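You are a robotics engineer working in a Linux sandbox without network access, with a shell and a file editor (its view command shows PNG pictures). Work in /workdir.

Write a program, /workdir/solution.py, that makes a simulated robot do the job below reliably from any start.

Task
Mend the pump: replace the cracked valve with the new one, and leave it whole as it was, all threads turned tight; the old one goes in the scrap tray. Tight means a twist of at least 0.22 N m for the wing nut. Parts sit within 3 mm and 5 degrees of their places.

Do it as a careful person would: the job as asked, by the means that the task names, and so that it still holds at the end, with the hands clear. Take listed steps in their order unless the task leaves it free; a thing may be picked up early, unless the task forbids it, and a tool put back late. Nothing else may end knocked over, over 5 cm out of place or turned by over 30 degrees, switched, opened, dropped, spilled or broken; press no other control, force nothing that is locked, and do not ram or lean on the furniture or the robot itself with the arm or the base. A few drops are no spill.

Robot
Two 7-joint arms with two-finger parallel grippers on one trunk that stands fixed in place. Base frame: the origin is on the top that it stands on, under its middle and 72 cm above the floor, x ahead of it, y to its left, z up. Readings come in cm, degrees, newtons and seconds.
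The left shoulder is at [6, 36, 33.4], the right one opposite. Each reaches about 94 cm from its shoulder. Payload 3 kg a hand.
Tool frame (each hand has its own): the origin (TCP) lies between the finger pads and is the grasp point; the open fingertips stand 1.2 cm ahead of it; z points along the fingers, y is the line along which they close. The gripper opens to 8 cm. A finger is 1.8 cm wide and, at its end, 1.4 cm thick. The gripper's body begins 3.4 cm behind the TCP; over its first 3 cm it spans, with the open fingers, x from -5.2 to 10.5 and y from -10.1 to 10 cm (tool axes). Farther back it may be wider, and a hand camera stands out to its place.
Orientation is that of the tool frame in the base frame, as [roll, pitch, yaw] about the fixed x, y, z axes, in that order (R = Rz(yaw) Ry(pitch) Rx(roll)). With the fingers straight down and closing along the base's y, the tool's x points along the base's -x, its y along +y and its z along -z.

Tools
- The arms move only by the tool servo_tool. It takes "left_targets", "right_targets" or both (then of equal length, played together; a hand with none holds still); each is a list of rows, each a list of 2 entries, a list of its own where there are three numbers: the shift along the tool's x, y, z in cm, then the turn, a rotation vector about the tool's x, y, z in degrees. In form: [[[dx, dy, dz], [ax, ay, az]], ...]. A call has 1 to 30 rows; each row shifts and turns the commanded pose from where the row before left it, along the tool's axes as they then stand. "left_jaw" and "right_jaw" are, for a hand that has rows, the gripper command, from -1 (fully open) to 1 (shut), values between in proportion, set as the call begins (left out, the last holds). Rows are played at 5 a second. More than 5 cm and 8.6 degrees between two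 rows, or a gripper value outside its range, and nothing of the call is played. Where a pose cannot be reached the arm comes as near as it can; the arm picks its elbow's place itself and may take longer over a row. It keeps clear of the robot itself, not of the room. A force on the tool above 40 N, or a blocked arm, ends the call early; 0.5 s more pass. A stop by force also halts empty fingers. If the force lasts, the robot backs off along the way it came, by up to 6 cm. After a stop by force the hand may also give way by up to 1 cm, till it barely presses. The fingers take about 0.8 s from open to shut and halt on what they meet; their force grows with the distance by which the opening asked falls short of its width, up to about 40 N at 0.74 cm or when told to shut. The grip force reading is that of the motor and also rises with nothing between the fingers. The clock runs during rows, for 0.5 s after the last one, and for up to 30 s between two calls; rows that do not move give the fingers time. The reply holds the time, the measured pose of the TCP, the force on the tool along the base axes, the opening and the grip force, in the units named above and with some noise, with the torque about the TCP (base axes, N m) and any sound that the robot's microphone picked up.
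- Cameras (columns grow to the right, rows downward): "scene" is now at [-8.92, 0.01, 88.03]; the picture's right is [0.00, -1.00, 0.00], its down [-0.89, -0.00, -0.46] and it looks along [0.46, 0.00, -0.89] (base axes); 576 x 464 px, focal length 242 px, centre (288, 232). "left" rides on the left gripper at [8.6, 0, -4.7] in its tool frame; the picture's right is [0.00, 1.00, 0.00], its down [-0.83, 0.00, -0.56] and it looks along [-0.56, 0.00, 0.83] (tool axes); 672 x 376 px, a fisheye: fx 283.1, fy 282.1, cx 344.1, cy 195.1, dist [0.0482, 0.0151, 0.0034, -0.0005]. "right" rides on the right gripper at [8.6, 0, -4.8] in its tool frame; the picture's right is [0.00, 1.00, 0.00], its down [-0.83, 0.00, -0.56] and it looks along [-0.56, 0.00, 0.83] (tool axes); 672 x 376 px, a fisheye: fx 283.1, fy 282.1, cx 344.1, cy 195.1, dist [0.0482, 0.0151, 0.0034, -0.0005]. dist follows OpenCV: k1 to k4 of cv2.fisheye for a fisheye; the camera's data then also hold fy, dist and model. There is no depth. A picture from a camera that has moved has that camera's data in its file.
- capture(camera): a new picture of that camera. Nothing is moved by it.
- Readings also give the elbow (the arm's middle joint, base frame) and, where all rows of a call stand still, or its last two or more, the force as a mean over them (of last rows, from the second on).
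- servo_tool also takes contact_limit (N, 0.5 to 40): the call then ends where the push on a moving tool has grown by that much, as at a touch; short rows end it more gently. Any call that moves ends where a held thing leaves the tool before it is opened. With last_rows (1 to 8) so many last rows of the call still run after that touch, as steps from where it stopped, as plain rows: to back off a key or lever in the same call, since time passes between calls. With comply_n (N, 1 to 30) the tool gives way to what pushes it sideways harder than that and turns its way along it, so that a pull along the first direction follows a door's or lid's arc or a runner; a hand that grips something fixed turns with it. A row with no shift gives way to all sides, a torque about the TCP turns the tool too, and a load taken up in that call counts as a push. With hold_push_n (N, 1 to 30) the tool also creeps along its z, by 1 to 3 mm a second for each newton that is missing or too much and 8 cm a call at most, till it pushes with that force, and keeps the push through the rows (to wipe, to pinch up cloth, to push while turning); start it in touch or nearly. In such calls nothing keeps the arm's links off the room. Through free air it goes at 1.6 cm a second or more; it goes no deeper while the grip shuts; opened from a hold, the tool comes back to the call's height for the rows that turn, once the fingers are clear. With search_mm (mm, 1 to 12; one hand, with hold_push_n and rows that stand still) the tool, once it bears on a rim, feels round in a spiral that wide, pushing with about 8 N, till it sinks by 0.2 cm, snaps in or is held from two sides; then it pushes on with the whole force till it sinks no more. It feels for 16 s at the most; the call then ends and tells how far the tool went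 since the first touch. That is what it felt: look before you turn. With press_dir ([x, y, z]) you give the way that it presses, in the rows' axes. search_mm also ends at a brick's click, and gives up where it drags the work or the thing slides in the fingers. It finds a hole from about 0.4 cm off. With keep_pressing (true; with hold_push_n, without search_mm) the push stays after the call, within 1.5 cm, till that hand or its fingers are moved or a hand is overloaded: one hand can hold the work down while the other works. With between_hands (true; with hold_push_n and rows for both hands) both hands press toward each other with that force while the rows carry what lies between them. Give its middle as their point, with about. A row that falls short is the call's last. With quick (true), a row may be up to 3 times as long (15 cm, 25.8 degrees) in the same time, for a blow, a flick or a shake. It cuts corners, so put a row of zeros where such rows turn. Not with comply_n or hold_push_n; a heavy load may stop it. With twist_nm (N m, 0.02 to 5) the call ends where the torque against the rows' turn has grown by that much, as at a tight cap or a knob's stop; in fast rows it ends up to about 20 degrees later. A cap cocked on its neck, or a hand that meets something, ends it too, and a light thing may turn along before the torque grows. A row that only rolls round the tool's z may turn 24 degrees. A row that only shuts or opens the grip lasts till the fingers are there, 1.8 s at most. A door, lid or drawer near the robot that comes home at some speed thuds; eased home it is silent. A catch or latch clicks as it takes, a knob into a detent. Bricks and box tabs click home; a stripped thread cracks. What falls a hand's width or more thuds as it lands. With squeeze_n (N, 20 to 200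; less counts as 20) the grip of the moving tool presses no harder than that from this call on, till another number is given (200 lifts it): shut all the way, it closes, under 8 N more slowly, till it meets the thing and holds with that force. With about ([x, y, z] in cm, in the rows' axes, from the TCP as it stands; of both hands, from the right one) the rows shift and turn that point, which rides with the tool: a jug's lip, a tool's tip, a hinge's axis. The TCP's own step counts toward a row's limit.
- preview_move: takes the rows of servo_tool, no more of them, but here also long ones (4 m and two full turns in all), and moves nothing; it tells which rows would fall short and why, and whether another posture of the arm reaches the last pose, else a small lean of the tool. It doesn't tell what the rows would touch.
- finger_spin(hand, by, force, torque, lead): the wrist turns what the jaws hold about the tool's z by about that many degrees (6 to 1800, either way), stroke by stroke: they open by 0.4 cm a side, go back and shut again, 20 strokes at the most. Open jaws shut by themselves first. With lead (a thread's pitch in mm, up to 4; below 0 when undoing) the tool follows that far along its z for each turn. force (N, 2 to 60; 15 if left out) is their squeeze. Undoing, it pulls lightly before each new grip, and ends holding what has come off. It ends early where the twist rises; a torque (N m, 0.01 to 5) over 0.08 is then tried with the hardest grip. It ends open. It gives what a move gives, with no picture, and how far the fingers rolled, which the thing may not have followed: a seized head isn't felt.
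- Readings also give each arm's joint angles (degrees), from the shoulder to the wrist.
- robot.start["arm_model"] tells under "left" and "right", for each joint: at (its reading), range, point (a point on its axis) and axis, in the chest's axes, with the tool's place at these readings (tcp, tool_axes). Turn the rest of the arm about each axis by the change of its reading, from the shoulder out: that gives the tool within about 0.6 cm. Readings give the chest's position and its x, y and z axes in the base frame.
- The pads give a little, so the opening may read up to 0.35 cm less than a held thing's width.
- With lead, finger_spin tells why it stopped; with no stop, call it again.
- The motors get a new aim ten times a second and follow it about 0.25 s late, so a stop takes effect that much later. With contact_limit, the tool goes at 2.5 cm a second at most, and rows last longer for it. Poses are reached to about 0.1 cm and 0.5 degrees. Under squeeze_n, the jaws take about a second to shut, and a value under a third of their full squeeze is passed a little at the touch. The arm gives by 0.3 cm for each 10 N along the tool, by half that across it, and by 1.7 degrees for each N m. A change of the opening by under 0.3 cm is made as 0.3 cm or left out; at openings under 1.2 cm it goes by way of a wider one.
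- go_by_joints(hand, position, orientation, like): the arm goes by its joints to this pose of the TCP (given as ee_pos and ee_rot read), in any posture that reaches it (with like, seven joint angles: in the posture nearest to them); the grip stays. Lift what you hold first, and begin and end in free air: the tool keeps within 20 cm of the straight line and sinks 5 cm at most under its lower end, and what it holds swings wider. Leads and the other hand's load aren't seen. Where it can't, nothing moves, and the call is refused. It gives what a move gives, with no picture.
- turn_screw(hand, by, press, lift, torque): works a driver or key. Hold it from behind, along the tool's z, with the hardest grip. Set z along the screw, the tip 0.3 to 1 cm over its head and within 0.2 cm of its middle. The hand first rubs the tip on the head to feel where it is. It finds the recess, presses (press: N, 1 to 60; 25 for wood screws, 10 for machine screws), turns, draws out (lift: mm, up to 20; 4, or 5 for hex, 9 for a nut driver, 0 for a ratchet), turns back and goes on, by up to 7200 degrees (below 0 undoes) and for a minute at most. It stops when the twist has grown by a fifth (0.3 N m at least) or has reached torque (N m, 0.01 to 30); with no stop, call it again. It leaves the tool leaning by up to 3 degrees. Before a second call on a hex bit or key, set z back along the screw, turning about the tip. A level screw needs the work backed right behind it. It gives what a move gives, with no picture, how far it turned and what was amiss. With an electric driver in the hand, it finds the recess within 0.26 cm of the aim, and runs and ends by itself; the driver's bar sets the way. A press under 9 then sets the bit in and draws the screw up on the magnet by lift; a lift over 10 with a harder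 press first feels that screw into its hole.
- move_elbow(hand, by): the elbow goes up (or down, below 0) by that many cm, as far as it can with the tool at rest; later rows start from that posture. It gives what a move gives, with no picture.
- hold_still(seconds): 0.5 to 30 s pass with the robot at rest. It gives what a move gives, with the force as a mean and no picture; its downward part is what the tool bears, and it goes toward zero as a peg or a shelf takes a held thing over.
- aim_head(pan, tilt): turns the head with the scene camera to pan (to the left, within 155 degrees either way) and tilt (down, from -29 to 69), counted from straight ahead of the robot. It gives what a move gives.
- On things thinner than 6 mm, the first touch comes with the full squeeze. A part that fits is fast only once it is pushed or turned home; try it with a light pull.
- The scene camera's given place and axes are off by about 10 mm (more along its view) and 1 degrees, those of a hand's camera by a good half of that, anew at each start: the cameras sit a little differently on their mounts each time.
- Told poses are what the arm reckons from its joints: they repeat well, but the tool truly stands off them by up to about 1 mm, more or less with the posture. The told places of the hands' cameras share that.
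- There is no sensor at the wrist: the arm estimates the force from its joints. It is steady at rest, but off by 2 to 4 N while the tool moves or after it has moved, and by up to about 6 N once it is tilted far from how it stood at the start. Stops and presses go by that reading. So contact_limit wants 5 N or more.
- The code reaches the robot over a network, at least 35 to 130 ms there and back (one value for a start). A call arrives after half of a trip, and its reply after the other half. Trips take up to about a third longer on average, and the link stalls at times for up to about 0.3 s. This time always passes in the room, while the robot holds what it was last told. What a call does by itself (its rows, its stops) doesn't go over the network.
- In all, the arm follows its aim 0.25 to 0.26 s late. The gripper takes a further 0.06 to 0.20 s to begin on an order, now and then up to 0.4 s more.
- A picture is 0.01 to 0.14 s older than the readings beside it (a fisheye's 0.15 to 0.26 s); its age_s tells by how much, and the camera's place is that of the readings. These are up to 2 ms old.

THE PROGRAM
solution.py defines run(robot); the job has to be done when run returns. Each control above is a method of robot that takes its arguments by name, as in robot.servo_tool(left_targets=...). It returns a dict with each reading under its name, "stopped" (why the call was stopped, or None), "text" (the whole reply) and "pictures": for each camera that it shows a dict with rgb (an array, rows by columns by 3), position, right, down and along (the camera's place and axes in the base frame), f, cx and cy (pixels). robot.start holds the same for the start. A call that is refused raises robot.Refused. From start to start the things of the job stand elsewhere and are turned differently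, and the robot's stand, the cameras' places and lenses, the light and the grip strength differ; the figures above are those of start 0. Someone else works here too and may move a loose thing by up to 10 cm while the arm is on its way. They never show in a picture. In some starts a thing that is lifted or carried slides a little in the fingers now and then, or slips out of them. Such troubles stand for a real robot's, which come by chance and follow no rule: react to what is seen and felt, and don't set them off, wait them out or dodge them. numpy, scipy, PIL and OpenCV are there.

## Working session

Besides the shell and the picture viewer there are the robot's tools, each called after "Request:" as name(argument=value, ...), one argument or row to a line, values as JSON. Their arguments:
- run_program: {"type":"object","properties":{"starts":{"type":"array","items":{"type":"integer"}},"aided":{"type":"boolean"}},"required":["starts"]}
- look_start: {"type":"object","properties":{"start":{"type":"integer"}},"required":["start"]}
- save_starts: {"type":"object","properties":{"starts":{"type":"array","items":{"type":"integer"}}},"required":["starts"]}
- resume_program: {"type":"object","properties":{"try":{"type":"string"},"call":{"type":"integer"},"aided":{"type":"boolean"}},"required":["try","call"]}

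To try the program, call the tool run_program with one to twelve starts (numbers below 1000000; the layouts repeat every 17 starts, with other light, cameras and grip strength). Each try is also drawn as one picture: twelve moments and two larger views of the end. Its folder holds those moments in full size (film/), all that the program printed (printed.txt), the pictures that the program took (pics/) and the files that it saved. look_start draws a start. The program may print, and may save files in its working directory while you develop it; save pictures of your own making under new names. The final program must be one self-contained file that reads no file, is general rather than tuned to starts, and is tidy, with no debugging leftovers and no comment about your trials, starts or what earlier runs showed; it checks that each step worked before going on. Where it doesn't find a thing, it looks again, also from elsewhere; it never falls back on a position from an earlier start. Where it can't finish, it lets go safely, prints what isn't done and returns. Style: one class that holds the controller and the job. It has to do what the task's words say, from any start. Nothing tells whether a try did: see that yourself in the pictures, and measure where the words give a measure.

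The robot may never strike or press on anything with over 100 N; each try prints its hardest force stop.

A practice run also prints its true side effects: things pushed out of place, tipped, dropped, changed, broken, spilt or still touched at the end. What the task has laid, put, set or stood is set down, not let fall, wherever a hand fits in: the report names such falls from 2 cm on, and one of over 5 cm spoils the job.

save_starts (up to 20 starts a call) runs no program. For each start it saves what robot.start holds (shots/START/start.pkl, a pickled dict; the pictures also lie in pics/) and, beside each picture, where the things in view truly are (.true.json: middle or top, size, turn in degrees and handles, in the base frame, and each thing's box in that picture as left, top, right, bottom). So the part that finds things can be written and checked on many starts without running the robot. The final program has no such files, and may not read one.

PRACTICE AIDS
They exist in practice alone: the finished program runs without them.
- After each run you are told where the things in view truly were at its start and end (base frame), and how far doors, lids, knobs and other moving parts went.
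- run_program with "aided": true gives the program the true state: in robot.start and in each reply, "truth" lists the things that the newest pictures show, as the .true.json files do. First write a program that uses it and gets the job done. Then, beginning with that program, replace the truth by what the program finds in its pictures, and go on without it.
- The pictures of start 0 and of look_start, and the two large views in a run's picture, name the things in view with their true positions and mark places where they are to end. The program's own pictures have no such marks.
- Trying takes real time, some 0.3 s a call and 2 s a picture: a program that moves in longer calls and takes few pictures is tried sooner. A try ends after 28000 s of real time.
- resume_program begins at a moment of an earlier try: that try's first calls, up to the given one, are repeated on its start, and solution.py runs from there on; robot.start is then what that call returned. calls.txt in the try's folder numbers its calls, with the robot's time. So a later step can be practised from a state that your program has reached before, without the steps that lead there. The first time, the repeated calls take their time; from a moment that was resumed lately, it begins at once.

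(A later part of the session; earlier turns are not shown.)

```bash
cd /workdir && cat src/build.sh && wc -l src/*.py
```

```text
#!/bin/sh
# build.sh [dev [experiment.py]]
cd /workdir
cat src/a_shapes.py src/b_vision.py src/c_arm.py src/d_job.py > solution.py
[ "$1" = dev ] && cat src/z_dev.py >> solution.py
[ -n "$2" ] && cat "$2" >> solution.py
python -m py_compile solution.py && echo built $1 $(wc -l < solution.py) lines
  166 src/a_shapes.py
  223 src/b_vision.py
  133 src/c_arm.py
  828 src/d_job.py
   96 src/z_dev.py
 1446 total
```

```bash
cd /workdir && cat src/d_job.py
```

```text
# -------------------------------------------------------------------------------------------- job

# seat: its pose in the pump; entry, clear: how far above that it first touches, and is free to travel;
# height, yaws, pitches: where and how the hand takes it; opening, width: of the jaws before and on it;
# aside: where the arm would like to put it meanwhile
Part = namedtuple('Part', 'seat entry clear height yaws pitches opening width aside')
VALVE = Part(pose(z=5.0), 0.85, 17.0, 2.35, range(0, 360, 6), (0,), 3.8, 2.5, (36, -10))
NUT = Part(None, 0.75, 4.0, 1.5, (0, 180, 15, 165, 195, 345), (0, -10, -20), 3.2, 1.6, (34, 0))
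PARTS = {
    'plunger': Part(pose(z=9.9), 10.0, 12.5, 14.9, (0, 180), (0, -12, 12), 4.5, 1.75, (38, -42)),
    'near nut': NUT._replace(seat=pose(-ROD_X, 0, 19.62)),
    'far nut': NUT._replace(seat=pose(ROD_X, 0, 19.62)),
    'barrel': Part(pose(z=5.4), 2.35, 17.0, 12.9, (42, 138, 222, 318), (0,), 8.0, 6.1, (40, -20)),
    'old valve': VALVE,
    'new valve': VALVE,
}
# rests: the tilts, and the spins about its own axis, with which a fallen part can lie;
# height, opening, width: where it is then taken across its axis, and with what jaws
Fallen = namedtuple('Fallen', 'rests height opening width')
FALLEN = {
    'plunger': Fallen([(85, spin) for spin in (0, 30, -30, 60, -60)], 7.0, 3.0, 0.6),
    'nut': Fallen([(90, 21), (90, -21), (114, 0), (180, 0)], 1.7, 5.5, 3.6),
    'barrel': Fallen([(70, 129), (70, -129), (87, 15), (87, -15), (67, 90), (67, -90), (180, 0)], 8.7, 8.0, 5.0),
    'valve': Fallen([(131, 0), (180, 0)], 0.2, 7.0, 4.9),
}
NUTS = ('near nut', 'far nut')
TALL = ('plunger', 'barrel', 'foot', 'leaflet')
MODELS.update({name: MODELS['nut'] for name in NUTS})
YOKE_TOP, NUT_TURNS, TRAY_FLOOR = 18.9, 6.03, 0.4
# how far a fit may shift and turn a thing from where it is expected
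ON_TABLE, LYING = (1, 1, 0.01, 0.1, 0.1, 5), (1, 1, 0.1, 4, 4, 5)
IN_SEAT, IN_HAND = (0.1, 0.1, 0.05, 0.3, 0.3, 3), (0.02, 0.05, 0.2, 1.5, 1.5, 2)
LEAST_SCORE, LEAST_SHARE, LEAST_ROOM = 0.2, 0.45, -0.3
FEET = ((6, -36), (-2, -36), (6, 36), (-2, 36))
TRIES = 5


def kind(name):
    return name.split()[-1]


@lru_cache
def grips_for(name, pitches=None, rolls=(0,)):
    """The poses of the tool in a part's frame from which it can be taken, and what each one's lean costs."""
    part = PARTS[name]
    ways = [(yaw, pitch, roll) for pitch in pitches or part.pitches for roll in rolls for yaw in part.yaws]
    return [hand_at((0, 0, part.height), *way) for way in ways], [0.06 * np.hypot(*way[1:]) for way in ways]


class PumpMender:
    """Moves the robot, keeps track of where things are, and does the job step by step."""

    def __init__(self, robot):
        self.robot = robot
        self.state = dict(robot.start)
        self.limits = np.array(robot.start['arm_model']['right']['range'])
        self.mounts = {'scene': np.eye(4), 'right': np.eye(4)}  # how each camera sits off its told place
        self.table_tints = {}
        self.skins = {name: np.concatenate([skin(part.corners, 0.7) for part in model])
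                      for name, model in MODELS.items()}
        self.skins['tray'] = self.skins['tray'][(np.abs(self.skins['tray'][:, :2]) > (5.5, 4.5)).any(1)]
        self.places = {}  # the pose of each thing that is known to rest somewhere
        self.released = {}  # where each part left the fingers, till it has been seen again
        self.upset = set()  # the parts that may have fallen over
        self.fitted = ['foot', 'old valve', 'barrel', *NUTS, 'plunger']
        self.seat_grips = {'nut': grips_for('far nut')[0][:2]}  # the grips with which parts go into the pump
        self.held = None
        self.grip = None  # the tool's pose in the frame of what it holds
        self.held_width = 0.0
        self.bare = None  # spots on the table with nothing near them
        self.safe_z = 0.0  # the height from which the hand last came down

    # ------------------------------------------------------------------------------------- moving

    @property
    def tool(self):
        frame = pose(*self.state['right_ee_pos'])
        frame[:3, :3] = Rotation.from_euler('xyz', self.state['right_ee_rot'], degrees=True).as_matrix()
        return frame

    @property
    def joints(self):
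        return np.array(self.state['right_joint angles'], float)

    @property
    def left_joints(self):
        return np.array(self.state['left_joint angles'], float)

    @property
    def width(self):
        return self.state['right_grip_width']

    def call(self, control, **arguments):
        """Uses one of the robot's controls; gives the reason if it was stopped, and notices a lost load."""
        reply = getattr(self.robot, control)(**arguments)
        self.state.update(reply)
        stopped = reply.get('stopped')
        if self.held and (self.width < self.held_width / 2 or 'left the tool' in str(stopped)):
            self.upset.add(self.held)
            raise RuntimeError(f'the {self.release()} slipped out of the fingers')
        return stopped

    def release(self):
        """Notes that the held part is no longer held; gives its name."""
        name, self.held = self.held, None
        self.released[name] = self.tool @ inv(self.grip)
        return name

    def rows(self, poses):
        return [twist(inv(before) @ after).reshape(2, 3).tolist() for before, after in zip([self.tool, *poses], poses)]

    def play(self, poses, **options):
        """Takes the tool through the poses; gives the reason if it was stopped."""
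        rows, stopped = self.rows(poses), None
        while rows and not stopped:
            stopped = self.call('servo_tool', right_targets=rows[:30], **options)
            rows = rows[30:]
        return stopped

    def move(self, target, step=4.0, **options):
        """A straight move that has to arrive."""
        self.travel(straight(self.tool, target, step), **options)

    def travel(self, poses, **options):
        stopped = self.play(poses, **options)
        distance, angle = apart(self.tool, poses[-1])
        if stopped or distance > 1.0 or angle > 4.0:
            raise RuntimeError(f'the hand did not get where it should ({stopped or "out of reach"})')

    def settle(self, target, within=0.15):
        """Comes to a pose in free air, till the fingertips or the foot of their load are so near their place."""
        foot = inv(self.grip) if self.held else np.eye(4)
        for _ in range(8):
            miss = (self.tool @ foot - target @ foot)[:3, 3]
            if np.linalg.norm(miss * (1, 1, 0.3)) < within and apart(self.tool, target)[1] < 4 * within + 0.4:
                return
            self.move(target, 2.0)

    def rise(self, height):
        self.move(up(self.tool, height), 2.0)

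    def set_jaws(self, opening):
        if abs(opening - self.width) > 0.2:
            self.play([self.tool], right_jaw=1 - opening / 4)

    def go_by_joints(self, hand, frame, joints):
        angles = Rotation.from_matrix(frame[:3, :3]).as_euler('xyz', degrees=True)
        if self.call('go_by_joints', hand=hand, position=frame[:3, 3].tolist(), orientation=angles.tolist(),
                     like=[float(angle) for angle in joints]):
            raise RuntimeError(f'the {hand} arm was stopped')

    def raise_elbow(self):
        """Brings the elbow back over the line from shoulder to wrist, bit by bit, with the tool at rest."""
        tool = self.tool[None]
        goal = follow(np.array([rough_posture(self.tool)]), tool, self.limits, 25)[0][0]
        goal[6] = self.joints[6] + wrap(goal[6] - self.joints[6])
        for steps_left in range(round(np.abs(goal - self.joints).max() / 15), 0, -1):
            joints, there = follow(self.joints[None] + (goal - self.joints) / steps_left, tool, self.limits, 8)
            if not there[0] or self.room(joints, self.width, ())[0] < 0.5:
                return
            self.go_by_joints('right', tool[0], joints[0])

    def park_left_arm(self, work):
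        """Raises the left arm and turns its slim side to the work, unless the right hand is near it."""
        joints = (-bearing(work[:3, 3] - LEFT_SHOULDER) - 10, -35, 0, 55, 0, 60, 0)
        if level_gap(self.tool, pose(*LEFT_SHOULDER)) > 30 and not np.allclose(joints, self.left_joints, atol=8):
            self.go_by_joints('left', MIRROR @ link_frames(joints)[8] @ MIRROR, joints)

    # ----------------------------------------------------------------------------------- planning

    def surface(self, without=()):
        return cKDTree(np.concatenate([apply(frame, self.skins[name]) for name, frame in self.places.items()
                                       if name not in without] + [np.full((1, 3), 1e3)]))

    def room(self, joints, opening, touching):
        """The room that each posture has to spare; the fingers and their load may touch the things so named."""
        def to_points(tree, centres, radii):
            return (tree.query(centres, distance_upper_bound=11)[0] - radii).min(-1)

        def to_balls(mine, centres, radii):
            own = balls[:, mine]
            squares = ((own ** 2).sum(-1)[..., None] + (centres ** 2).sum(-1)[..., None, :]
                       - 2 * own @ np.swapaxes(centres, -1, -2))
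            return (np.sqrt(squares.clip(0)) - BALL_RADIUS[mine, None] - radii).min((1, 2))

        frames = link_frames(joints)
        balls = ball_centres(frames)
        outer, inner = BALL_LINK >= 3, BALL_LINK <= 2
        tips = np.array([(0, side * (opening / 2 + y), z) for side in (-1, 1) for y, z in ((0.7, 0.3), (1.3, -1.7))])
        load = apply(frames[:, 8], apply(inv(self.grip), self.skins[self.held][::12]) if self.held else tips)
        left = ball_centres(MIRROR @ link_frames(self.left_joints))
        return np.min([to_points(self.surface(), balls[:, outer], BALL_RADIUS[outer] + 0.4),
                       to_points(self.surface(touching), apply(frames[:, 8], tips), 1.1),
                       to_points(self.surface(touching), load, 0.8),
                       to_points(MAST_SURFACE, load, 0.8),
                       load[..., 2].min(1) + (4 if 'table' in touching else -1),
                       to_points(MAST_SURFACE, balls[:, outer], BALL_RADIUS[outer] - 0.3),
                       (balls[:, outer, 2] - BALL_RADIUS[outer]).min(1),
                       to_balls(outer, left, BALL_RADIUS + 1.8),
                       to_balls(BALL_LINK >= 5, balls[:, inner], BALL_RADIUS[inner] + 1.8)], 0).clip(max=4)

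    def rehearse(self, joints, routes, opening, touching=(), first_rounds=4):
        """The room at each pose of each route, from these postures on; below 0 where it is out of reach."""
        postures, reached = [], []
        for index in range(max(map(len, routes))):
            targets = np.array([route[min(index, len(route) - 1)] for route in routes])
            joints, there = follow(joints, targets, self.limits, 4 if index else first_rounds)
            postures.append(joints)
            reached.append(there)
        postures, reached = np.stack(postures, 1), np.stack(reached, 1)
        rooms = np.full(reached.shape, -9.0)
        whole = np.flatnonzero(reached.all(1))
        for some in np.array_split(whole, whole.size * reached.shape[1] // 400 + 1) if whole.size else ():
            rooms[some] = self.room(postures[some].reshape(-1, 7), opening, touching).reshape(len(some), -1)
        return rooms

    def in_reach(self, poses):
        """Asks the robot whether it can play these poses."""
        some = poses[::-(len(poses) // 30 + 1)][::-1]
        return 'fall short' not in self.robot.preview_move(right_targets=self.rows(some))['text']

    def way_to(self, target, room_there):
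        """The roomiest short way to a pose, or None; it may be as narrow as its ends are."""
        turn = wrap(heading(target) - heading(self.tool))
        ends = self.tool[2, 3], target[2, 3]
        ways = [swing_over(self.tool, target, turn, height, bulge)
                for turn in (turn, turn - np.copysign(360, turn)) if abs(turn) < 330
                for height in (min(ends), *np.arange(max(ends), 52, 7)) for bulge in (0, 12)]
        rooms = self.rehearse(np.tile(self.joints, (len(ways), 1)), ways, self.width)
        costs = [((4 - room[:len(way)]) ** 2).sum() + len(way) for room, way in zip(rooms, ways)]
        least = min(0.1, room_there, self.room(self.joints[None], self.width, ())[0]) - 0.1
        clear = [ways[index] for index in np.argsort(costs) if rooms[index].min() >= least]
        return next((way for way in clear[:4] if self.in_reach(way)), None)

    def rooms_along(self, routes, opening, touching):
        """The least room along each route, for an arm that begins it with the elbow up."""
        joints = np.array([rough_posture(route[0]) for route in routes])
        return self.rehearse(joints, routes, opening, touching, 25).min(1)

    def approach(self, routes, costs, opening, touching=()):
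        """Takes the hand to the first pose of the best route that is clear all along; gives its index, or None."""
        def room_from_here(route):
            return self.rehearse(self.joints[None], [route], opening, touching).min()

        rooms = self.rooms_along(routes, opening, touching)
        costs = np.add(costs, [wrist_strain(route[0]) for route in routes])
        for index in np.argsort(costs - rooms.clip(max=2.5) - 30 * rooms.clip(max=0.3))[:12]:
            way = rooms[index] >= LEAST_ROOM and self.way_to(routes[index][0], rooms[index])
            if not way:
                continue
            self.travel(way, **({} if self.held else {'right_jaw': 1 - opening / 4}))
            if abs(self.joints[2]) > 25 or room_from_here(routes[index]) < min(rooms[index], 1.2) - 0.2:
                self.raise_elbow()
            if room_from_here(routes[index]) >= LEAST_ROOM and self.in_reach(routes[index]):
                self.safe_z = self.tool[2, 3]
                return index
        return None

    def reach(self, routes, costs, opening, touching=()):
        """Like approach, where the job cannot go on otherwise."""
        index = self.approach(routes, costs, opening, touching)
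        if index is None:
            raise RuntimeError('the arm has no clear way there')
        return index

    # ------------------------------------------------------------------------------------- seeing

    def look(self, camera='right'):
        """A new picture, with what of the robot may be in it."""
        if camera == 'right':
            self.call('hold_still', seconds=0.5)
        self.call('capture', camera=camera)
        lens = self.state['pictures'][camera]
        told = pose(*lens['position'])
        told[:3, :3] = Rotation.from_matrix(np.transpose([lens['right'], lens['down'], lens['along']])).as_matrix()
        last = 5 if camera == 'right' else 8
        robot = [*MAST, *(apply(self.tool @ pose(rz=side) @ pose(y=self.width / 2), part.corners)
                          for side in (0, 180) for part in MODELS['finger'])]
< truncated lines 280-539 >
...ands, costs = self.holds(name, self.places[name])
            if level_gap(self.places[name], pose(*LEFT_SHOULDER)) < 22:
                self.park_left_arm(self.places[name])
            index = self.reach([descent(hand, 6.0) for hand in hands], costs, jaws.opening, [name, 'table'])
            self.find(name, self.places[name])
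            again = self.holds(name, self.places[name])[0]
            if len(again) == len(hands) and close(again[index], up(self.tool, -6.0), 1.0, 10):
                self.hold(name, self.take(name, again[index], jaws))
                self.rise(3.0)
                return
        raise RuntimeError(f'the {name} is never where it was seen')

    def set_down(self, target):
        """Lowers the held part onto a pose that it is over, till it touches."""
        self.sight_load(self.look())
        if tilt_of(target) > 5:
            self.upset.add(self.held)
        self.move(up(target @ self.grip, 1.0), 1.5)
        self.play(straight(self.tool, up(target @ self.grip, -0.05), 0.25), contact_limit=6)
        self.let_go(6.0)

    def routes_down(self, targets, height):
        """For each pose of the held part, the hand's way down to it and back out."""
        return [descent(target @ self.grip, height) + [target @ self.grip @ pose(z=-6)] for target in targets]

    def put_aside(self):
        """Stands the held part on bare table, away from the rest, and turned so that it can well be taken again.
        Where the hand would have to lean too far for that, the part is left as upright as may be."""
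        name, spots = self.held, self.bare
        costs = 0.1 * np.linalg.norm(spots[:, :2] - PARTS[name].aside, axis=1)
        costs += 2 * ((31 if name in TALL else 36) - np.linalg.norm(spots - SHOULDER, axis=1)).clip(0)
        for other, place in self.places.items():
            wanted = 22 if name in TALL or other in TALL else 12 if other == 'tray' else 8
            costs = costs + (wanted - np.linalg.norm(spots[:, :2] - place[:2, 3], axis=1)).clip(0)
        best = np.argsort(costs)[:200:12]
        lean = unit(np.cross(self.grip[:3, 2], (0, 0, -1))) * (180 - tilt_of(self.grip))
        parts = (0,) if np.linalg.norm(lean) < 15 else (0, 1) if name in TALL else np.linspace(0, 1, 9)
        targets, totals = [], []
        for yaw, part in product(range(0, 360, 20), parts):
            turn = pose(rz=yaw) @ pose(0, 0, 0, *part * lean)
            again = self.holds(name, self.resting(name, turn, spots[best[0]]))[0][0]
            targets += [self.resting(name, turn, spots[index]) for index in best]
            totals += list(costs[best] + 0.15 * tilt_of(turn) + wrist_strain(again)
                           + 0.005 * abs(wrap(heading(turn @ self.grip) - heading(self.tool))))
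        self.set_down(targets[self.reach(self.routes_down(targets, 4.0), totals, self.width, ['table'])])

    def scrap(self):
        """Lays the held valve in the tray, leaning the hand where the arm is cramped."""
        ways = list(product(((0, 0), (2, 1), (2, -1), (-2, 1), (-2, -1)), range(0, 360, 15), (0, 15, 30, 40, -15, -30)))
        costs = [0.06 * abs(pitch) + 0.2 * np.hypot(*spot) for spot, _, pitch in ways]
        for _ in range(TRIES):
            tray = self.places['tray']
            targets = [self.resting(self.held, hand_at((0, 0, 0), yaw, pitch) @ inv(self.grip),
                                    apply(tray, (*spot, TRAY_FLOOR))) for spot, yaw, pitch in ways]
            index = self.reach(self.routes_down(targets, 8.0), costs, self.width + 1.3, ['table'])
            self.find('tray', tray)
            if close(tray, self.places['tray'], 0.7, 10) and close(self.tool, targets[index] @ self.grip, 9, 5):
                self.set_down(targets[index])
                return
        raise RuntimeError('the tray is never where it was seen')

    def pull_out(self, name):
        """Takes a part by its grip and draws it straight up out of the pump."""
        part = PARTS[name]
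        grips, costs = grips_for(name)
        index = self.reach([descent(self.places[name] @ grip, part.clear) for grip in grips], costs, part.opening,
                           self.fitted)
        if name in NUTS:
            self.check_nut(name)
        else:
            self.sight_pump(self.look())
        self.seat_grips.setdefault(kind(name), [grips[index]])
        self.hold(name, self.take(name, self.places[name] @ grips[index], part))
        self.fitted.remove(name)
        top = up(self.tool, part.clear)
        if self.play(straight(self.tool, up(self.tool, part.entry + 0.3), 0.4), contact_limit=8 if name in NUTS else 25):
            self.let_go(4.0)
        else:
            self.move(top, 2.0)

    def insert(self):
        """Lowers the held part into its seat in the pump; with a grip that does not allow that, puts it aside."""
        name, part = self.held, PARTS[self.held]
        self.park_left_arm(self.seat('far nut'))
        ways = list(product(range(0, 360, 5), (72, 48))) if name in NUTS else [(0, 0)]
        seats = [self.seat(name) @ pose(rz=yaw) for yaw, _ in ways]
        routes = [descent(seat @ self.grip, part.clear) + stroke(seat, self.grip, turn, 24)[1:]
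                  for seat, (_, turn) in zip(seats, ways)]
        costs = [0.003 * abs(wrap(heading(route[0]) - heading(self.tool))) - 0.1 * turn
                 for route, (_, turn) in zip(routes, ways)]
        index = self.approach(routes, costs, part.opening, self.fitted) if tilt_of(self.grip) > 163 else None
        if index is None:
            self.put_aside()
            return

        def goal(height=0.0):
            return up(self.seat(name) @ pose(rz=ways[index][0]) @ self.grip, height)

        def height_left():
            view = self.look()
            self.sight_load(view)
            self.sight_pump(view)
            return self.tool[2, 3] - goal()[2, 3]

        self.settle(goal(height_left()))
        for _ in range(TRIES):
            self.move(goal(part.entry + 1.0), 2.0)
            height_left()
            self.settle(goal(part.entry + 0.5), 0.05)
            self.play(straight(self.tool, goal(-0.1), 0.25 if part.entry < 5 else 0.5), contact_limit=7)
            if self.tool[2, 3] - goal()[2, 3] > 0.25:
                self.play([self.tool], hold_push_n=8, search_mm=3, press_dir=(-self.tool[2, :3]).tolist())
            if height_left() < 0.3:
                self.let_go(part.clear)
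                return
            self.rise(goal(part.entry + 1.0)[2, 3] - self.tool[2, 3])
        raise RuntimeError(f'the {name} does not go into its place')

    # --------------------------------------------------------------------------------------- nuts

    def check_nut(self, name):
        """Measures a nut from where the hand is; gives its pose."""
        if not self.sight_seat(name, self.look()):
            raise RuntimeError(f'cannot see the {name}')
        return self.places[name]

    def dip(self, name):
        """Lowers the shut fingertips between a nut's wings. Gives the hand's pose that would put them on its axis,
        and the point of their orbit at which they are."""
        axis = pose(*self.seat(name)[:2, 3], 21.0)
        ways = list(product(range(0, 360, 5), (0, -10, -20)))
        leans = [np.radians(pitch) for _, pitch in ways]
        hands = [hand_at((0, 0, 0), bearing(self.places['foot'][:3, 0]) + yaw, pitch)
                 @ pose(z=(0.7 + 0.9 * np.sin(lean)) / np.cos(lean) - 1.2) for (yaw, pitch), lean in zip(ways, leans)]
        routes = [[up(axis @ hand, 4), *orbit(axis @ hand, np.arange(0.125, 1, 0.25))] for hand in hands]
        costs = [0.08 * abs(pitch) + (wrap(yaw, 90) / 20) ** 2 + 0.002 * abs(wrap(heading(hand) - heading(self.tool)))
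                 for (yaw, pitch), hand in zip(ways, hands)]
        hand = hands[self.reach(routes, costs, NUT.opening, self.fitted)]
        nut = self.check_nut(name)
        hand = pose(*nut[:2, 3], 21.0) @ hand
        start = wrap(bearing(nut[:3, 0]) + 90 - heading(hand), 180) / 360
        spot = orbit(hand, [start])[0]
        self.set_jaws(0)
        self.settle(up(spot, self.tool[2, 3] - spot[2, 3]))
        self.move(spot, 1.0, contact_limit=10)
        return hand, start

    def crank(self, hand, start, end, rows_per_turn, **options):
        """Takes the fingertips round the hub, so that they push a wing ahead of them."""
        return self.play(orbit(hand, np.linspace(start, end, int(abs(end - start) * rows_per_turn) + 2)[1:]), **options)

    def leave_nut(self, name):
        """Eases off the nut, rises and looks at it; gives its height."""
        push = np.array(self.state['right_contact_force']) * (1, 1, 0)
        self.play([pose(*0.03 * push) @ self.tool] + straight(self.tool, up(self.tool, 4.0), 2.0))
        self.set_jaws(NUT.opening)
        return self.check_nut(name)[2, 3]

    def unscrew(self, name):
        """Turns a nut off its thread, and leaves its wings in line with the hand."""
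        hand, start = self.dip(name)
        end = round(start + NUT_TURNS + 1.1) - 0.12
        stopped = self.crank(hand, start, start + 0.35, 40) or self.crank(hand, start + 0.35, end, 15)
        if self.leave_nut(name) < YOKE_TOP + 0.35 or stopped:
            raise RuntimeError(f'the {name} does not come loose')

    def run_down(self, name, turns, force=10):
        """Turns a nut on by so many turns, or till it resists with that force; says whether it did resist."""
        hand, start = self.dip(name)
        stopped = self.crank(hand, start, start - turns - 0.15, 20 if force < 20 else 60, contact_limit=force)
        if self.leave_nut(name) > YOKE_TOP + 0.35:
            raise RuntimeError(f'the {name} is not down on the yoke')
        return bool(stopped)

    def tighten(self, name, torque):
        """Grips a nut by its hub and turns it on, stroke by stroke, till it resists with this torque.
        Where the hand has no room to turn, the fingertips push the wing instead."""
        ways = list(product((0, 180, -20, 160), (0, -10), (96, 72, 48, 24)))
        grips = [hand_at((0, 0, NUT.height), yaw, pitch) for yaw, pitch, _ in ways]
        costs = [0.05 * abs(pitch) - 0.04 * (turn - wrap(yaw, 180)) + 0.05 * abs(wrap(yaw, 180)) for yaw, pitch, turn in ways]
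        for _ in range(TRIES):
            nut = self.places[name]
            routes = [[up(nut @ grip, 4), *stroke(nut, grip, turn, 24)] for grip, (*_, turn) in zip(grips, ways)]
            index = self.approach(routes, costs, NUT.opening, self.fitted)
            if index is None:
                if self.run_down(name, 0.5, force=28):
                    return
                continue
            if not close(self.check_nut(name), nut, 1.0, 8):
                continue
            self.take(name, self.places[name] @ grips[index], NUT)
            for _ in range(ways[index][2] // 6):
                stopped = self.play([nudged(self.tool, np.array([0, 0, 0, 0, 0, -6]))] * 3)
                tight = self.state['right_ft_torque'][2] > torque
                if tight or stopped:
                    break
            self.set_jaws(NUT.opening)
            self.rise(4.0)
            if self.check_nut(name)[2, 3] < YOKE_TOP + 0.35 and tight:
                return
        raise RuntimeError(f'the {name} does not get tight')

    # -------------------------------------------------------------------------------------- steps

    def stands_aside(self, name):
        return name not in self.upset and level_gap(self.places[name], self.places['foot']) > 18

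    def lies_in_tray(self, name):
        middle = apply(inv(self.places['tray']) @ self.places[name], self.skins[name].mean(0))
        return (np.abs(middle[:2]) < (4.2, 3.2)).all()

    def sits_in_pump(self, name):
        return name in self.fitted and (name in NUTS or close(self.places[name], self.seat(name), 0.4, 5))

    def bring(self, name, arrived, deliver):
        """Fetches a part, from the pump or from the table, and delivers it, till it is seen to have arrived."""
        for _ in range(TRIES):
            if name in self.released:
                self.trace(name)
            if name in self.places and arrived(name):
                return
            if name in self.fitted:
                if name in NUTS:
                    self.unscrew(name)
                self.pull_out(name)
            elif not self.held:
                self.pick(name)
            if self.held:
                deliver()
        raise RuntimeError(f'the {name} does not stay where it is put')

    def withdraw(self):
        self.rise(8.0)

    def steps(self):
        def take_out(name):
            return f'take out the {name}', partial(self.bring, name, self.stands_aside, self.put_aside)

        def put_in(name):
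            return f'put in the {name}', partial(self.bring, name, self.sits_in_pump, self.insert)

        def tighten(name, torque):
            return f'tighten the {name}', partial(self.tighten, name, torque)

        return [('find the things', self.survey),
                take_out('plunger'), take_out('near nut'), take_out('far nut'), take_out('barrel'),
                ('scrap the old valve', partial(self.bring, 'old valve', self.lies_in_tray, self.scrap)),
                put_in('new valve'), put_in('barrel'),
                put_in('far nut'), ('run the far nut down', partial(self.run_down, 'far nut', NUT_TURNS)),
                put_in('near nut'), ('run the near nut down', partial(self.run_down, 'near nut', NUT_TURNS + 2)),
                tighten('near nut', 0.4), tighten('far nut', 0.55), tighten('near nut', 0.55),
                put_in('plunger'), ('clear the hand', self.withdraw)]

    def back_off(self):
        """After a trouble: opens fingers that carry nothing, and goes back up to where the hand came from."""
        if not self.held and self.width > 0.5 and self.state['right_finger_force'] > 10:
            self.set_jaws(min(self.width + 1.5, 8.0))
        self.play(straight(self.tool, up(self.tool, max(self.safe_z - self.tool[2, 3], 0)), 2.0))
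        self.raise_elbow()

    def attempt(self, what, step):
        """Tries a step several times; says whether it worked."""
        for again in range(TRIES):
            try:
                if again:
                    self.back_off()
                step()
                return True
            except (RuntimeError, self.robot.Refused) as trouble:
                print(f'Trying to {what}: {trouble}')
        return False

    def give_up(self):
        """Sets down what the hand holds and draws the hand away."""
        self.back_off()
        if self.held:
            self.put_aside()
        self.withdraw()

    def run(self):
        steps = self.steps()
        while steps and self.attempt(*steps[0]):
            steps.pop(0)
        if steps:
            self.attempt('let go', self.give_up)
        print('Not done: ' + ', '.join(what for what, _ in steps) if steps else 'The pump is mended.')


def run(robot):
    PumpMender(robot).run()
```

```bash
cd /workdir && sed -n 272,545p src/d_job.py
```

```text
            self.call('hold_still', seconds=0.5)
        self.call('capture', camera=camera)
        lens = self.state['pictures'][camera]
        told = pose(*lens['position'])
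        told[:3, :3] = Rotation.from_matrix(np.transpose([lens['right'], lens['down'], lens['along']])).as_matrix()
        last = 5 if camera == 'right' else 8
        robot = [*MAST, *(apply(self.tool @ pose(rz=side) @ pose(y=self.width / 2), part.corners)
                          for side in (0, 180) for part in MODELS['finger'])]
        for frames in (link_frames(self.joints), MIRROR @ link_frames(self.left_joints)):
            robot += [centre + radius * BALL_CORNERS
                      for centre, radius, link in zip(ball_centres(frames), BALL_RADIUS, BALL_LINK) if 0 < link <= last]
        image = cv2.GaussianBlur(lens['rgb'].astype(np.float32), (0, 0), 0.6)
        view = self.screened(View(lens, told @ self.mounts[camera], image, None, robot, None))
        if camera not in self.table_tints:
            cells, seen = in_sight(view, lattice((20, 28, 0), 1) + (22, -10, 0))
            self.table_tints[camera] = np.median(tints(image[cells][seen]), 0)
        return view._replace(colours=colour_chances(image, self.table_tints[camera], 25 if camera == 'right' else 7))

    def screened(self, view, without=(), before=None):
        """The view with the robot and the known things marked as hiding what is behind them:
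        all but those named, and only what is nearer than the pose before, if that is given."""
        things = dict(self.places, **({self.held: self.tool @ inv(self.grip)} if self.held else {}))
        clouds = view.robot + [apply(frame, part.corners) for name, frame in things.items() if name not in without
                               for part in MODELS[name]]
        eye = view.camera[:3, 3]
        limit = np.inf if before is None else np.linalg.norm(before[:3, 3] - eye)
        near = [cloud for cloud in clouds if np.linalg.norm(cloud.mean(0) - eye) < limit]
        return view._replace(hidden=shadow_mask(view.lens, view.camera, near))

    def pump_model(self):
        return [part for name in self.fitted if name in TALL
                for part in placed(MODELS[name], PARTS[name].seat if name in PARTS else np.eye(4))]

    def seat(self, name):
        return self.places['foot'] @ PARTS[name].seat

    def place_pump(self, frame):
        """Notes where the pump is, and with it the parts that are in it."""
        change = frame @ inv(self.places['foot']) if 'foot' in self.places else None
        for name in self.fitted:
            seat = PARTS[name].seat if name in PARTS else np.eye(4)
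            self.places[name] = frame @ seat if change is None else change @ self.places[name]

    def sight_pump(self, view):
        """Corrects the pump's place for the posture that the arm has now."""
        foot = self.places['foot']
        frame, _, share = fit(self.pump_model(), foot, [self.screened(view, self.fitted, foot)],
                              (0.05, 0.05, 0.001, 0.01, 0.01, 0.1), reaches=(4, 3, 2, 2))
        if share > LEAST_SHARE:
            self.place_pump(frame)

    def sight_load(self, view):
        """Checks how the held part sits in the fingers, and searches for it there if it has slid."""
        view = self.screened(view, [self.held, *self.places], self.tool @ inv(self.grip))
        view = view._replace(camera=inv(self.tool) @ view.camera)
        model = placed(MODELS[self.held], inv(self.grip))
        change, _, share = fit(model, np.eye(4), [view], IN_HAND)
        if share < 0.7:
            guesses = [pose(ry=pitch, rz=yaw) for pitch in (0, -7, 7, -14, 14) for yaw in (0, -15, 15)]
            slid = locate(model, guesses, (0.4, 0, 1.6), 0.2, np.diag((4, 7, 12)), view, IN_HAND, 4)
            change = slid.frame if slid.share > max(share + 0.12, LEAST_SHARE) else change
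        self.grip = self.grip @ inv(change)

    def sight_seat(self, name, view):
        """Looks whether a part is on its seat in the pump, and notes its pose if so."""
        self.sight_pump(view)
        seat = self.seat(name)
        view = self.screened(view, [name, *self.fitted], seat)
        heights, yaws, turn = (0,), (0,), 0 if kind(name) == 'valve' else 3
        if name in NUTS:
            known = bearing((inv(seat) @ self.places.get(name, seat))[:3, 0])
            heights, yaws, turn = (0, YOKE_TOP - seat[2, 3]), known + np.arange(-90, 90, 10), 10
        found = max((locate(MODELS[name], [up(seat, height) @ pose(rz=yaw) for yaw in yaws], (0.15, 0.15, 0), 0.15,
                            [(0, 0, turn)], view, IN_SEAT) for height in heights), key=merit)
        if found.score > LEAST_SCORE and found.share > LEAST_SHARE:
            self.places[name] = found.frame
            return True
        return False

    def resting(self, name, turn, spot):
        """The pose of a thing that is turned so, with its middle over a spot and its lowest point on it."""
        points = apply(turn, self.skins[name])
        return pose(*np.subtract(spot, (*points.mean(0)[:2], points[:, 2].min()))) @ turn

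    def sight(self, name, view, last=None, span=0.0):
        """Looks for a thing on the table, anywhere or within a span of its last pose, and notes its pose if found."""
        round_, upset, middle = kind(name) == 'valve', name in self.upset, pose(*self.skins[name].mean(0))
        yaws = {'barrel': range(0, 360, 12), 'leaflet': range(30, 151, 8)}.get(name, range(0, 180, 12))
        turns = [pose(rz=yaw) for yaw in ((0,) if round_ else yaws)]
        turns += [pose(rz=yaw) @ pose(rx=tilt) @ pose(rz=spin)
                  for tilt, spin in (FALLEN[kind(name)].rests if upset else ()) for yaw in range(0, 360, 15)]
        spot = (last @ middle)[:3, 3] * (1, 1, 0) if span else (28, 25 if name == 'leaflet' else -5, 0)
        view = self.screened(view, [name, 'tray'], last if 0 < span < 5 else None)
        found = locate(placed(MODELS[name], inv(middle)), [self.resting(name, turn, spot) @ middle for turn in turns],
                       (span, span, 0) if span else (33, 45, 0), {'leaflet': 1.5, 'nut': 0.3}.get(kind(name), 0.5),
                       [(0, 0, 12)], view, LYING if upset else ON_TABLE, 10 if upset else 6)
        frame = found.frame @ inv(middle)
        around = apply(frame, self.skins[name])
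        around = around[around[:, 2] < around[:, 2].min() + 0.3] * (1, 1, 0)
        cells, seen = in_sight(view, around + 3 * unit(around - found.frame[:3, 3] * (1, 1, 0)))
        on_table = span or (view.colours['table'][cells][seen] > 0.5).sum() > 0.4 * seen.sum()
        at_feet = min(np.linalg.norm(frame[:2, 3] - foot) for foot in FEET) < 9
        least_score, least_share = (0.38, 0.65) if name == 'tray' else (LEAST_SCORE, LEAST_SHARE)
        if at_feet or not on_table or found.score < least_score or found.share < least_share:
            return False
        if tilt_of(frame) < 15:
            self.upset.discard(name)
            frame = pose(*frame[:2, 3], rz=bearing(frame[:3, 0]))
            if name == 'new valve':
                frame = frame @ pose(rz=flap_turn(view, frame))
            elif span and name != 'barrel':
                turn = bearing(last[:3, 0]) - bearing(frame[:3, 0])
                frame = frame @ pose(rz=turn if round_ else 180 * round(turn / 180))
        self.places[name] = frame
        return True

    def outlooks(self, last):
        """Views of the table: from the hand round a pose, if one is given, then from the head and from farther off."""
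        near = [] if last is None else [(*last[:2, 3], 22, heading(self.tool) + turn) for turn in (0, 120, -120)]
        wide = [(22, -13, 32, 170), (24, 9, 32, 120), (38, -12, 32, 0), (29, -33, 32, 260), (37, 16, 32, 50)]
        if last is None:
            yield self.look('scene')
        for x, y, z, yaw in near + wide:
            spots = [[hand_at((x, y, z + higher), yaw + turn) @ pose(x=8)] for higher in (0, 6, 12) for turn in (0, -25, 25)]
            if self.approach(spots, 0.5 * np.arange(9), self.width) is not None:
                yield self.look()
                yield self.look('scene')

    def find(self, name, last=None):
        """Looks for a thing from here if it was here last, and then all over the table."""
        if last is not None:
            view = self.look()
            for span in (2, 13):
                if self.sight(name, view, last, span):
                    return
                self.upset.update({name} & set(PARTS))
        if not any(self.sight(name, view) for view in self.outlooks(last)):
            raise RuntimeError(f'cannot find the {name}')

    def trace(self, name):
        """Finds a part that has left the fingers: in its seat if it was over that, else on the table."""
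        last, seat = self.released[name], self.seat(name)
        if level_gap(last, seat) < 2.5:
            for _ in range(3):
                if level_gap(self.tool, seat) < 3 and self.sight_seat(name, self.look()):
                    self.fitted.append(name)
                    self.upset.discard(name)
                    break
                turns = np.arange(0, 360, 20)
                self.reach([[hand_at(seat[:3, 3] + (0, 0, PARTS[name].height + 4), heading(self.tool) + turn)]
                            for turn in turns], 0.05 * np.abs(np.abs(wrap(turns)) - 50), PARTS[name].opening)
            else:
                self.upset.add(name)
        if name not in self.fitted:
            self.find(name, last)
        del self.released[name]

    # ---------------------------------------------------------------------------------- surveying

    def find_pump(self):
        """Finds the pump roughly with the head's camera; gives that view."""
        pan, tilt = self.state['head pan, tilt']
        for aim in (None, (0, 65), (30, 60), (-30, 60)):
            if aim:
                self.call('aim_head', pan=aim[0], tilt=aim[1])
            view = self.look('scene')
            view = view._replace(hidden=shadow_mask(view.lens, view.camera, view.robot[len(MAST):]))
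            frame, score, _ = locate(self.pump_model(), [pose(20, 0, rz=yaw) for yaw in range(0, 360, 10)],
                                     (26, 36, 0), 1.0, [(0, 0, 10)], view, ON_TABLE)
            if score > 0.3:
                self.place_pump(frame)
                return view
        raise RuntimeError('cannot find the pump')

    def calibrate(self):
        """Looks at the pump from several sides, and so learns its exact place and how the hand's camera sits."""
        model, views, sights = self.pump_model(), [], []
        for yaw in (70, 160, 115, 90, 180):
            above = self.places['foot'][:3, 3]
            self.reach([[hand_at(above + (0, 0, 34), yaw + turn) @ pose(x=back)]
                        for back in (4, 8, 12) for turn in (0, -15, 15)], 0.5 * np.arange(9), 8.0)
            view = self.screened(self.look(), self.fitted, self.places['foot'])
            guesses = [self.places['foot'] @ pose(rz=turn) for turn in (-8, -4, 0, 4, 8)]
            frame, score, share = locate(model, guesses, (6, 6, 2.4), 0.6, [(0, 0, 4)], view, (1, 1, 1, 1, 1, 2))
            if score > 0.3 and share > 0.6:
                views.append(view)
                sights.append(frame)
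                self.place_pump(pose(*frame[:2, 3], rz=bearing(frame[:3, 0])))
            if len(views) == 3:
                break
        else:
            raise RuntimeError('cannot see the pump well enough')

        def misfit(guess):
            corners, pump = block((-6, 6), (-3, 3), (2, 20)), pose(*guess[:2], rz=guess[2])
            return np.concatenate([guess[3:], *(6 * (apply(view.camera @ pose(*guess[3:]) @ inv(view.camera) @ frame, corners)
                                                    - apply(pump, corners)).ravel() for view, frame in zip(views, sights))])

        best = least_squares(misfit, np.r_[twist(self.places['foot'])[[0, 1, 5]], np.zeros(6)], loss='soft_l1').x
        views = [view._replace(camera=view.camera @ pose(*best[3:])) for view in views]
        frame, change, share = fit(model, pose(*best[:2], rz=best[2]), views, (1, 1, 0.001, 0.01, 0.01, 2), (0.5,) * 6)
        if share < 0.6:
            raise RuntimeError('the views of the pump do not agree')
        self.mounts['right'] = self.mounts['right'] @ pose(*best[3:]) @ pose(*change)
        self.place_pump(frame)

    def survey(self):
        view = self.find_pump()
        rough = self.places['foot']
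        self.park_left_arm(self.seat('far nut'))
        self.calibrate()
        exact = self.places['foot']
        seen, true = (unit(apply(inv(view.camera) @ frame, (0, 0, 12))) for frame in (rough, exact))
        turn = pose(0, 0, 0, *np.degrees(np.cross(seen, true)))
        self.mounts['scene'] = self.mounts['scene'] @ turn
        view = view._replace(camera=view.camera @ turn)
        for name in ('leaflet', 'new valve', 'tray'):
            if not self.sight(name, view):
                self.find(name)
        spots = lattice((25, 40, 0), 1) + (35, -15, 0)
        cells, seen = in_sight(self.screened(view), spots)
        bare = seen & (cv2.blur(view.colours['table'], (5, 5))[cells] > 0.2)
        self.bare = spots[cKDTree(spots[~bare]).query(spots)[0] > 6]

    # ----------------------------------------------------------------------------------- handling

    def holds(self, name, place):
        """The poses of the hand that can take a part which rests like this, the best first, and their costs."""
        if tilt_of(place) < 15:
            wanted = self.seat_grips.get(kind(name), [])
            grips, costs = grips_for(name, (0, -20, 20, -30, 30, 40, 50), (0, -10, 10))
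            return place @ np.array(wanted + grips), [0] * len(wanted) + [4 + cost for cost in costs]
        toward = bearing(place[:3, 2] if tilt_of(place) < 165 else place[:3, 1])
        ways = [(180, -27), (0, 40), (180, -18), (0, 30), (180, -9), (0, 15), (180, 0), (0, 0)]
        waist = apply(place, (0, 0, FALLEN[kind(name)].height))
        hands = [hand_at(waist, toward + turn, pitch) @ pose(z=-0.4) for turn, pitch in ways]
        tips = block((-0.95, 0.95), (0,), (1.25,))
        hands = [up(hand, max(0.25 - apply(hand, tips)[:, 2].min(), 0)) for hand in hands]
        return hands, [0.5 * index + (6 if name in TALL and not turn else 0) for index, (turn, _) in enumerate(ways)]

    def take(self, name, goal, jaws):
        """Comes down on a part, shuts the fingers on it and makes sure that they hold it."""
        self.settle(up(goal, self.tool[2, 3] - goal[2, 3]))
        self.move(up(goal, min(3.0, self.tool[2, 3] - goal[2, 3])), 2.0)
        self.move(goal, 1.0, contact_limit=12)
        self.play([self.tool], right_jaw=1)
        if abs(self.width - jaws.width) > 0.5 or self.width < 0.2:
            self.set_jaws(jaws.opening)
            self.upset.update({name} - set(self.fitted))
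            raise RuntimeError(f'the fingers missed the {name}')
        off_centre = (inv(self.tool) @ goal)[1, 3]
        return inv(self.places[name]) @ self.tool @ pose(y=off_centre)

    def hold(self, name, grip):
        self.held, self.grip, self.held_width = name, grip, self.width
        del self.places[name]

    def let_go(self, way):
        """Opens the fingers and draws the hand back."""
        self.release()
        self.set_jaws(min(self.width + 1.8, 8.0))
        self.move(self.tool @ pose(z=-way), 2.0)

    def pick(self, name):
        """Takes a part off the table, wherever it is by now."""
        for _ in range(TRIES):
            jaws = FALLEN[kind(name)] if name in self.upset else PARTS[name]
            hands, costs = self.holds(name, self.places[name])
            if level_gap(self.places[name], pose(*LEFT_SHOULDER)) < 22:
                self.park_left_arm(self.places[name])
            index = self.reach([descent(hand, 6.0) for hand in hands], costs, jaws.opening, [name, 'table'])
            self.find(name, self.places[name])
            again = self.holds(name, self.places[name])[0]
            if len(again) == len(hands) and close(again[index], up(self.tool, -6.0), 1.0, 10):
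```

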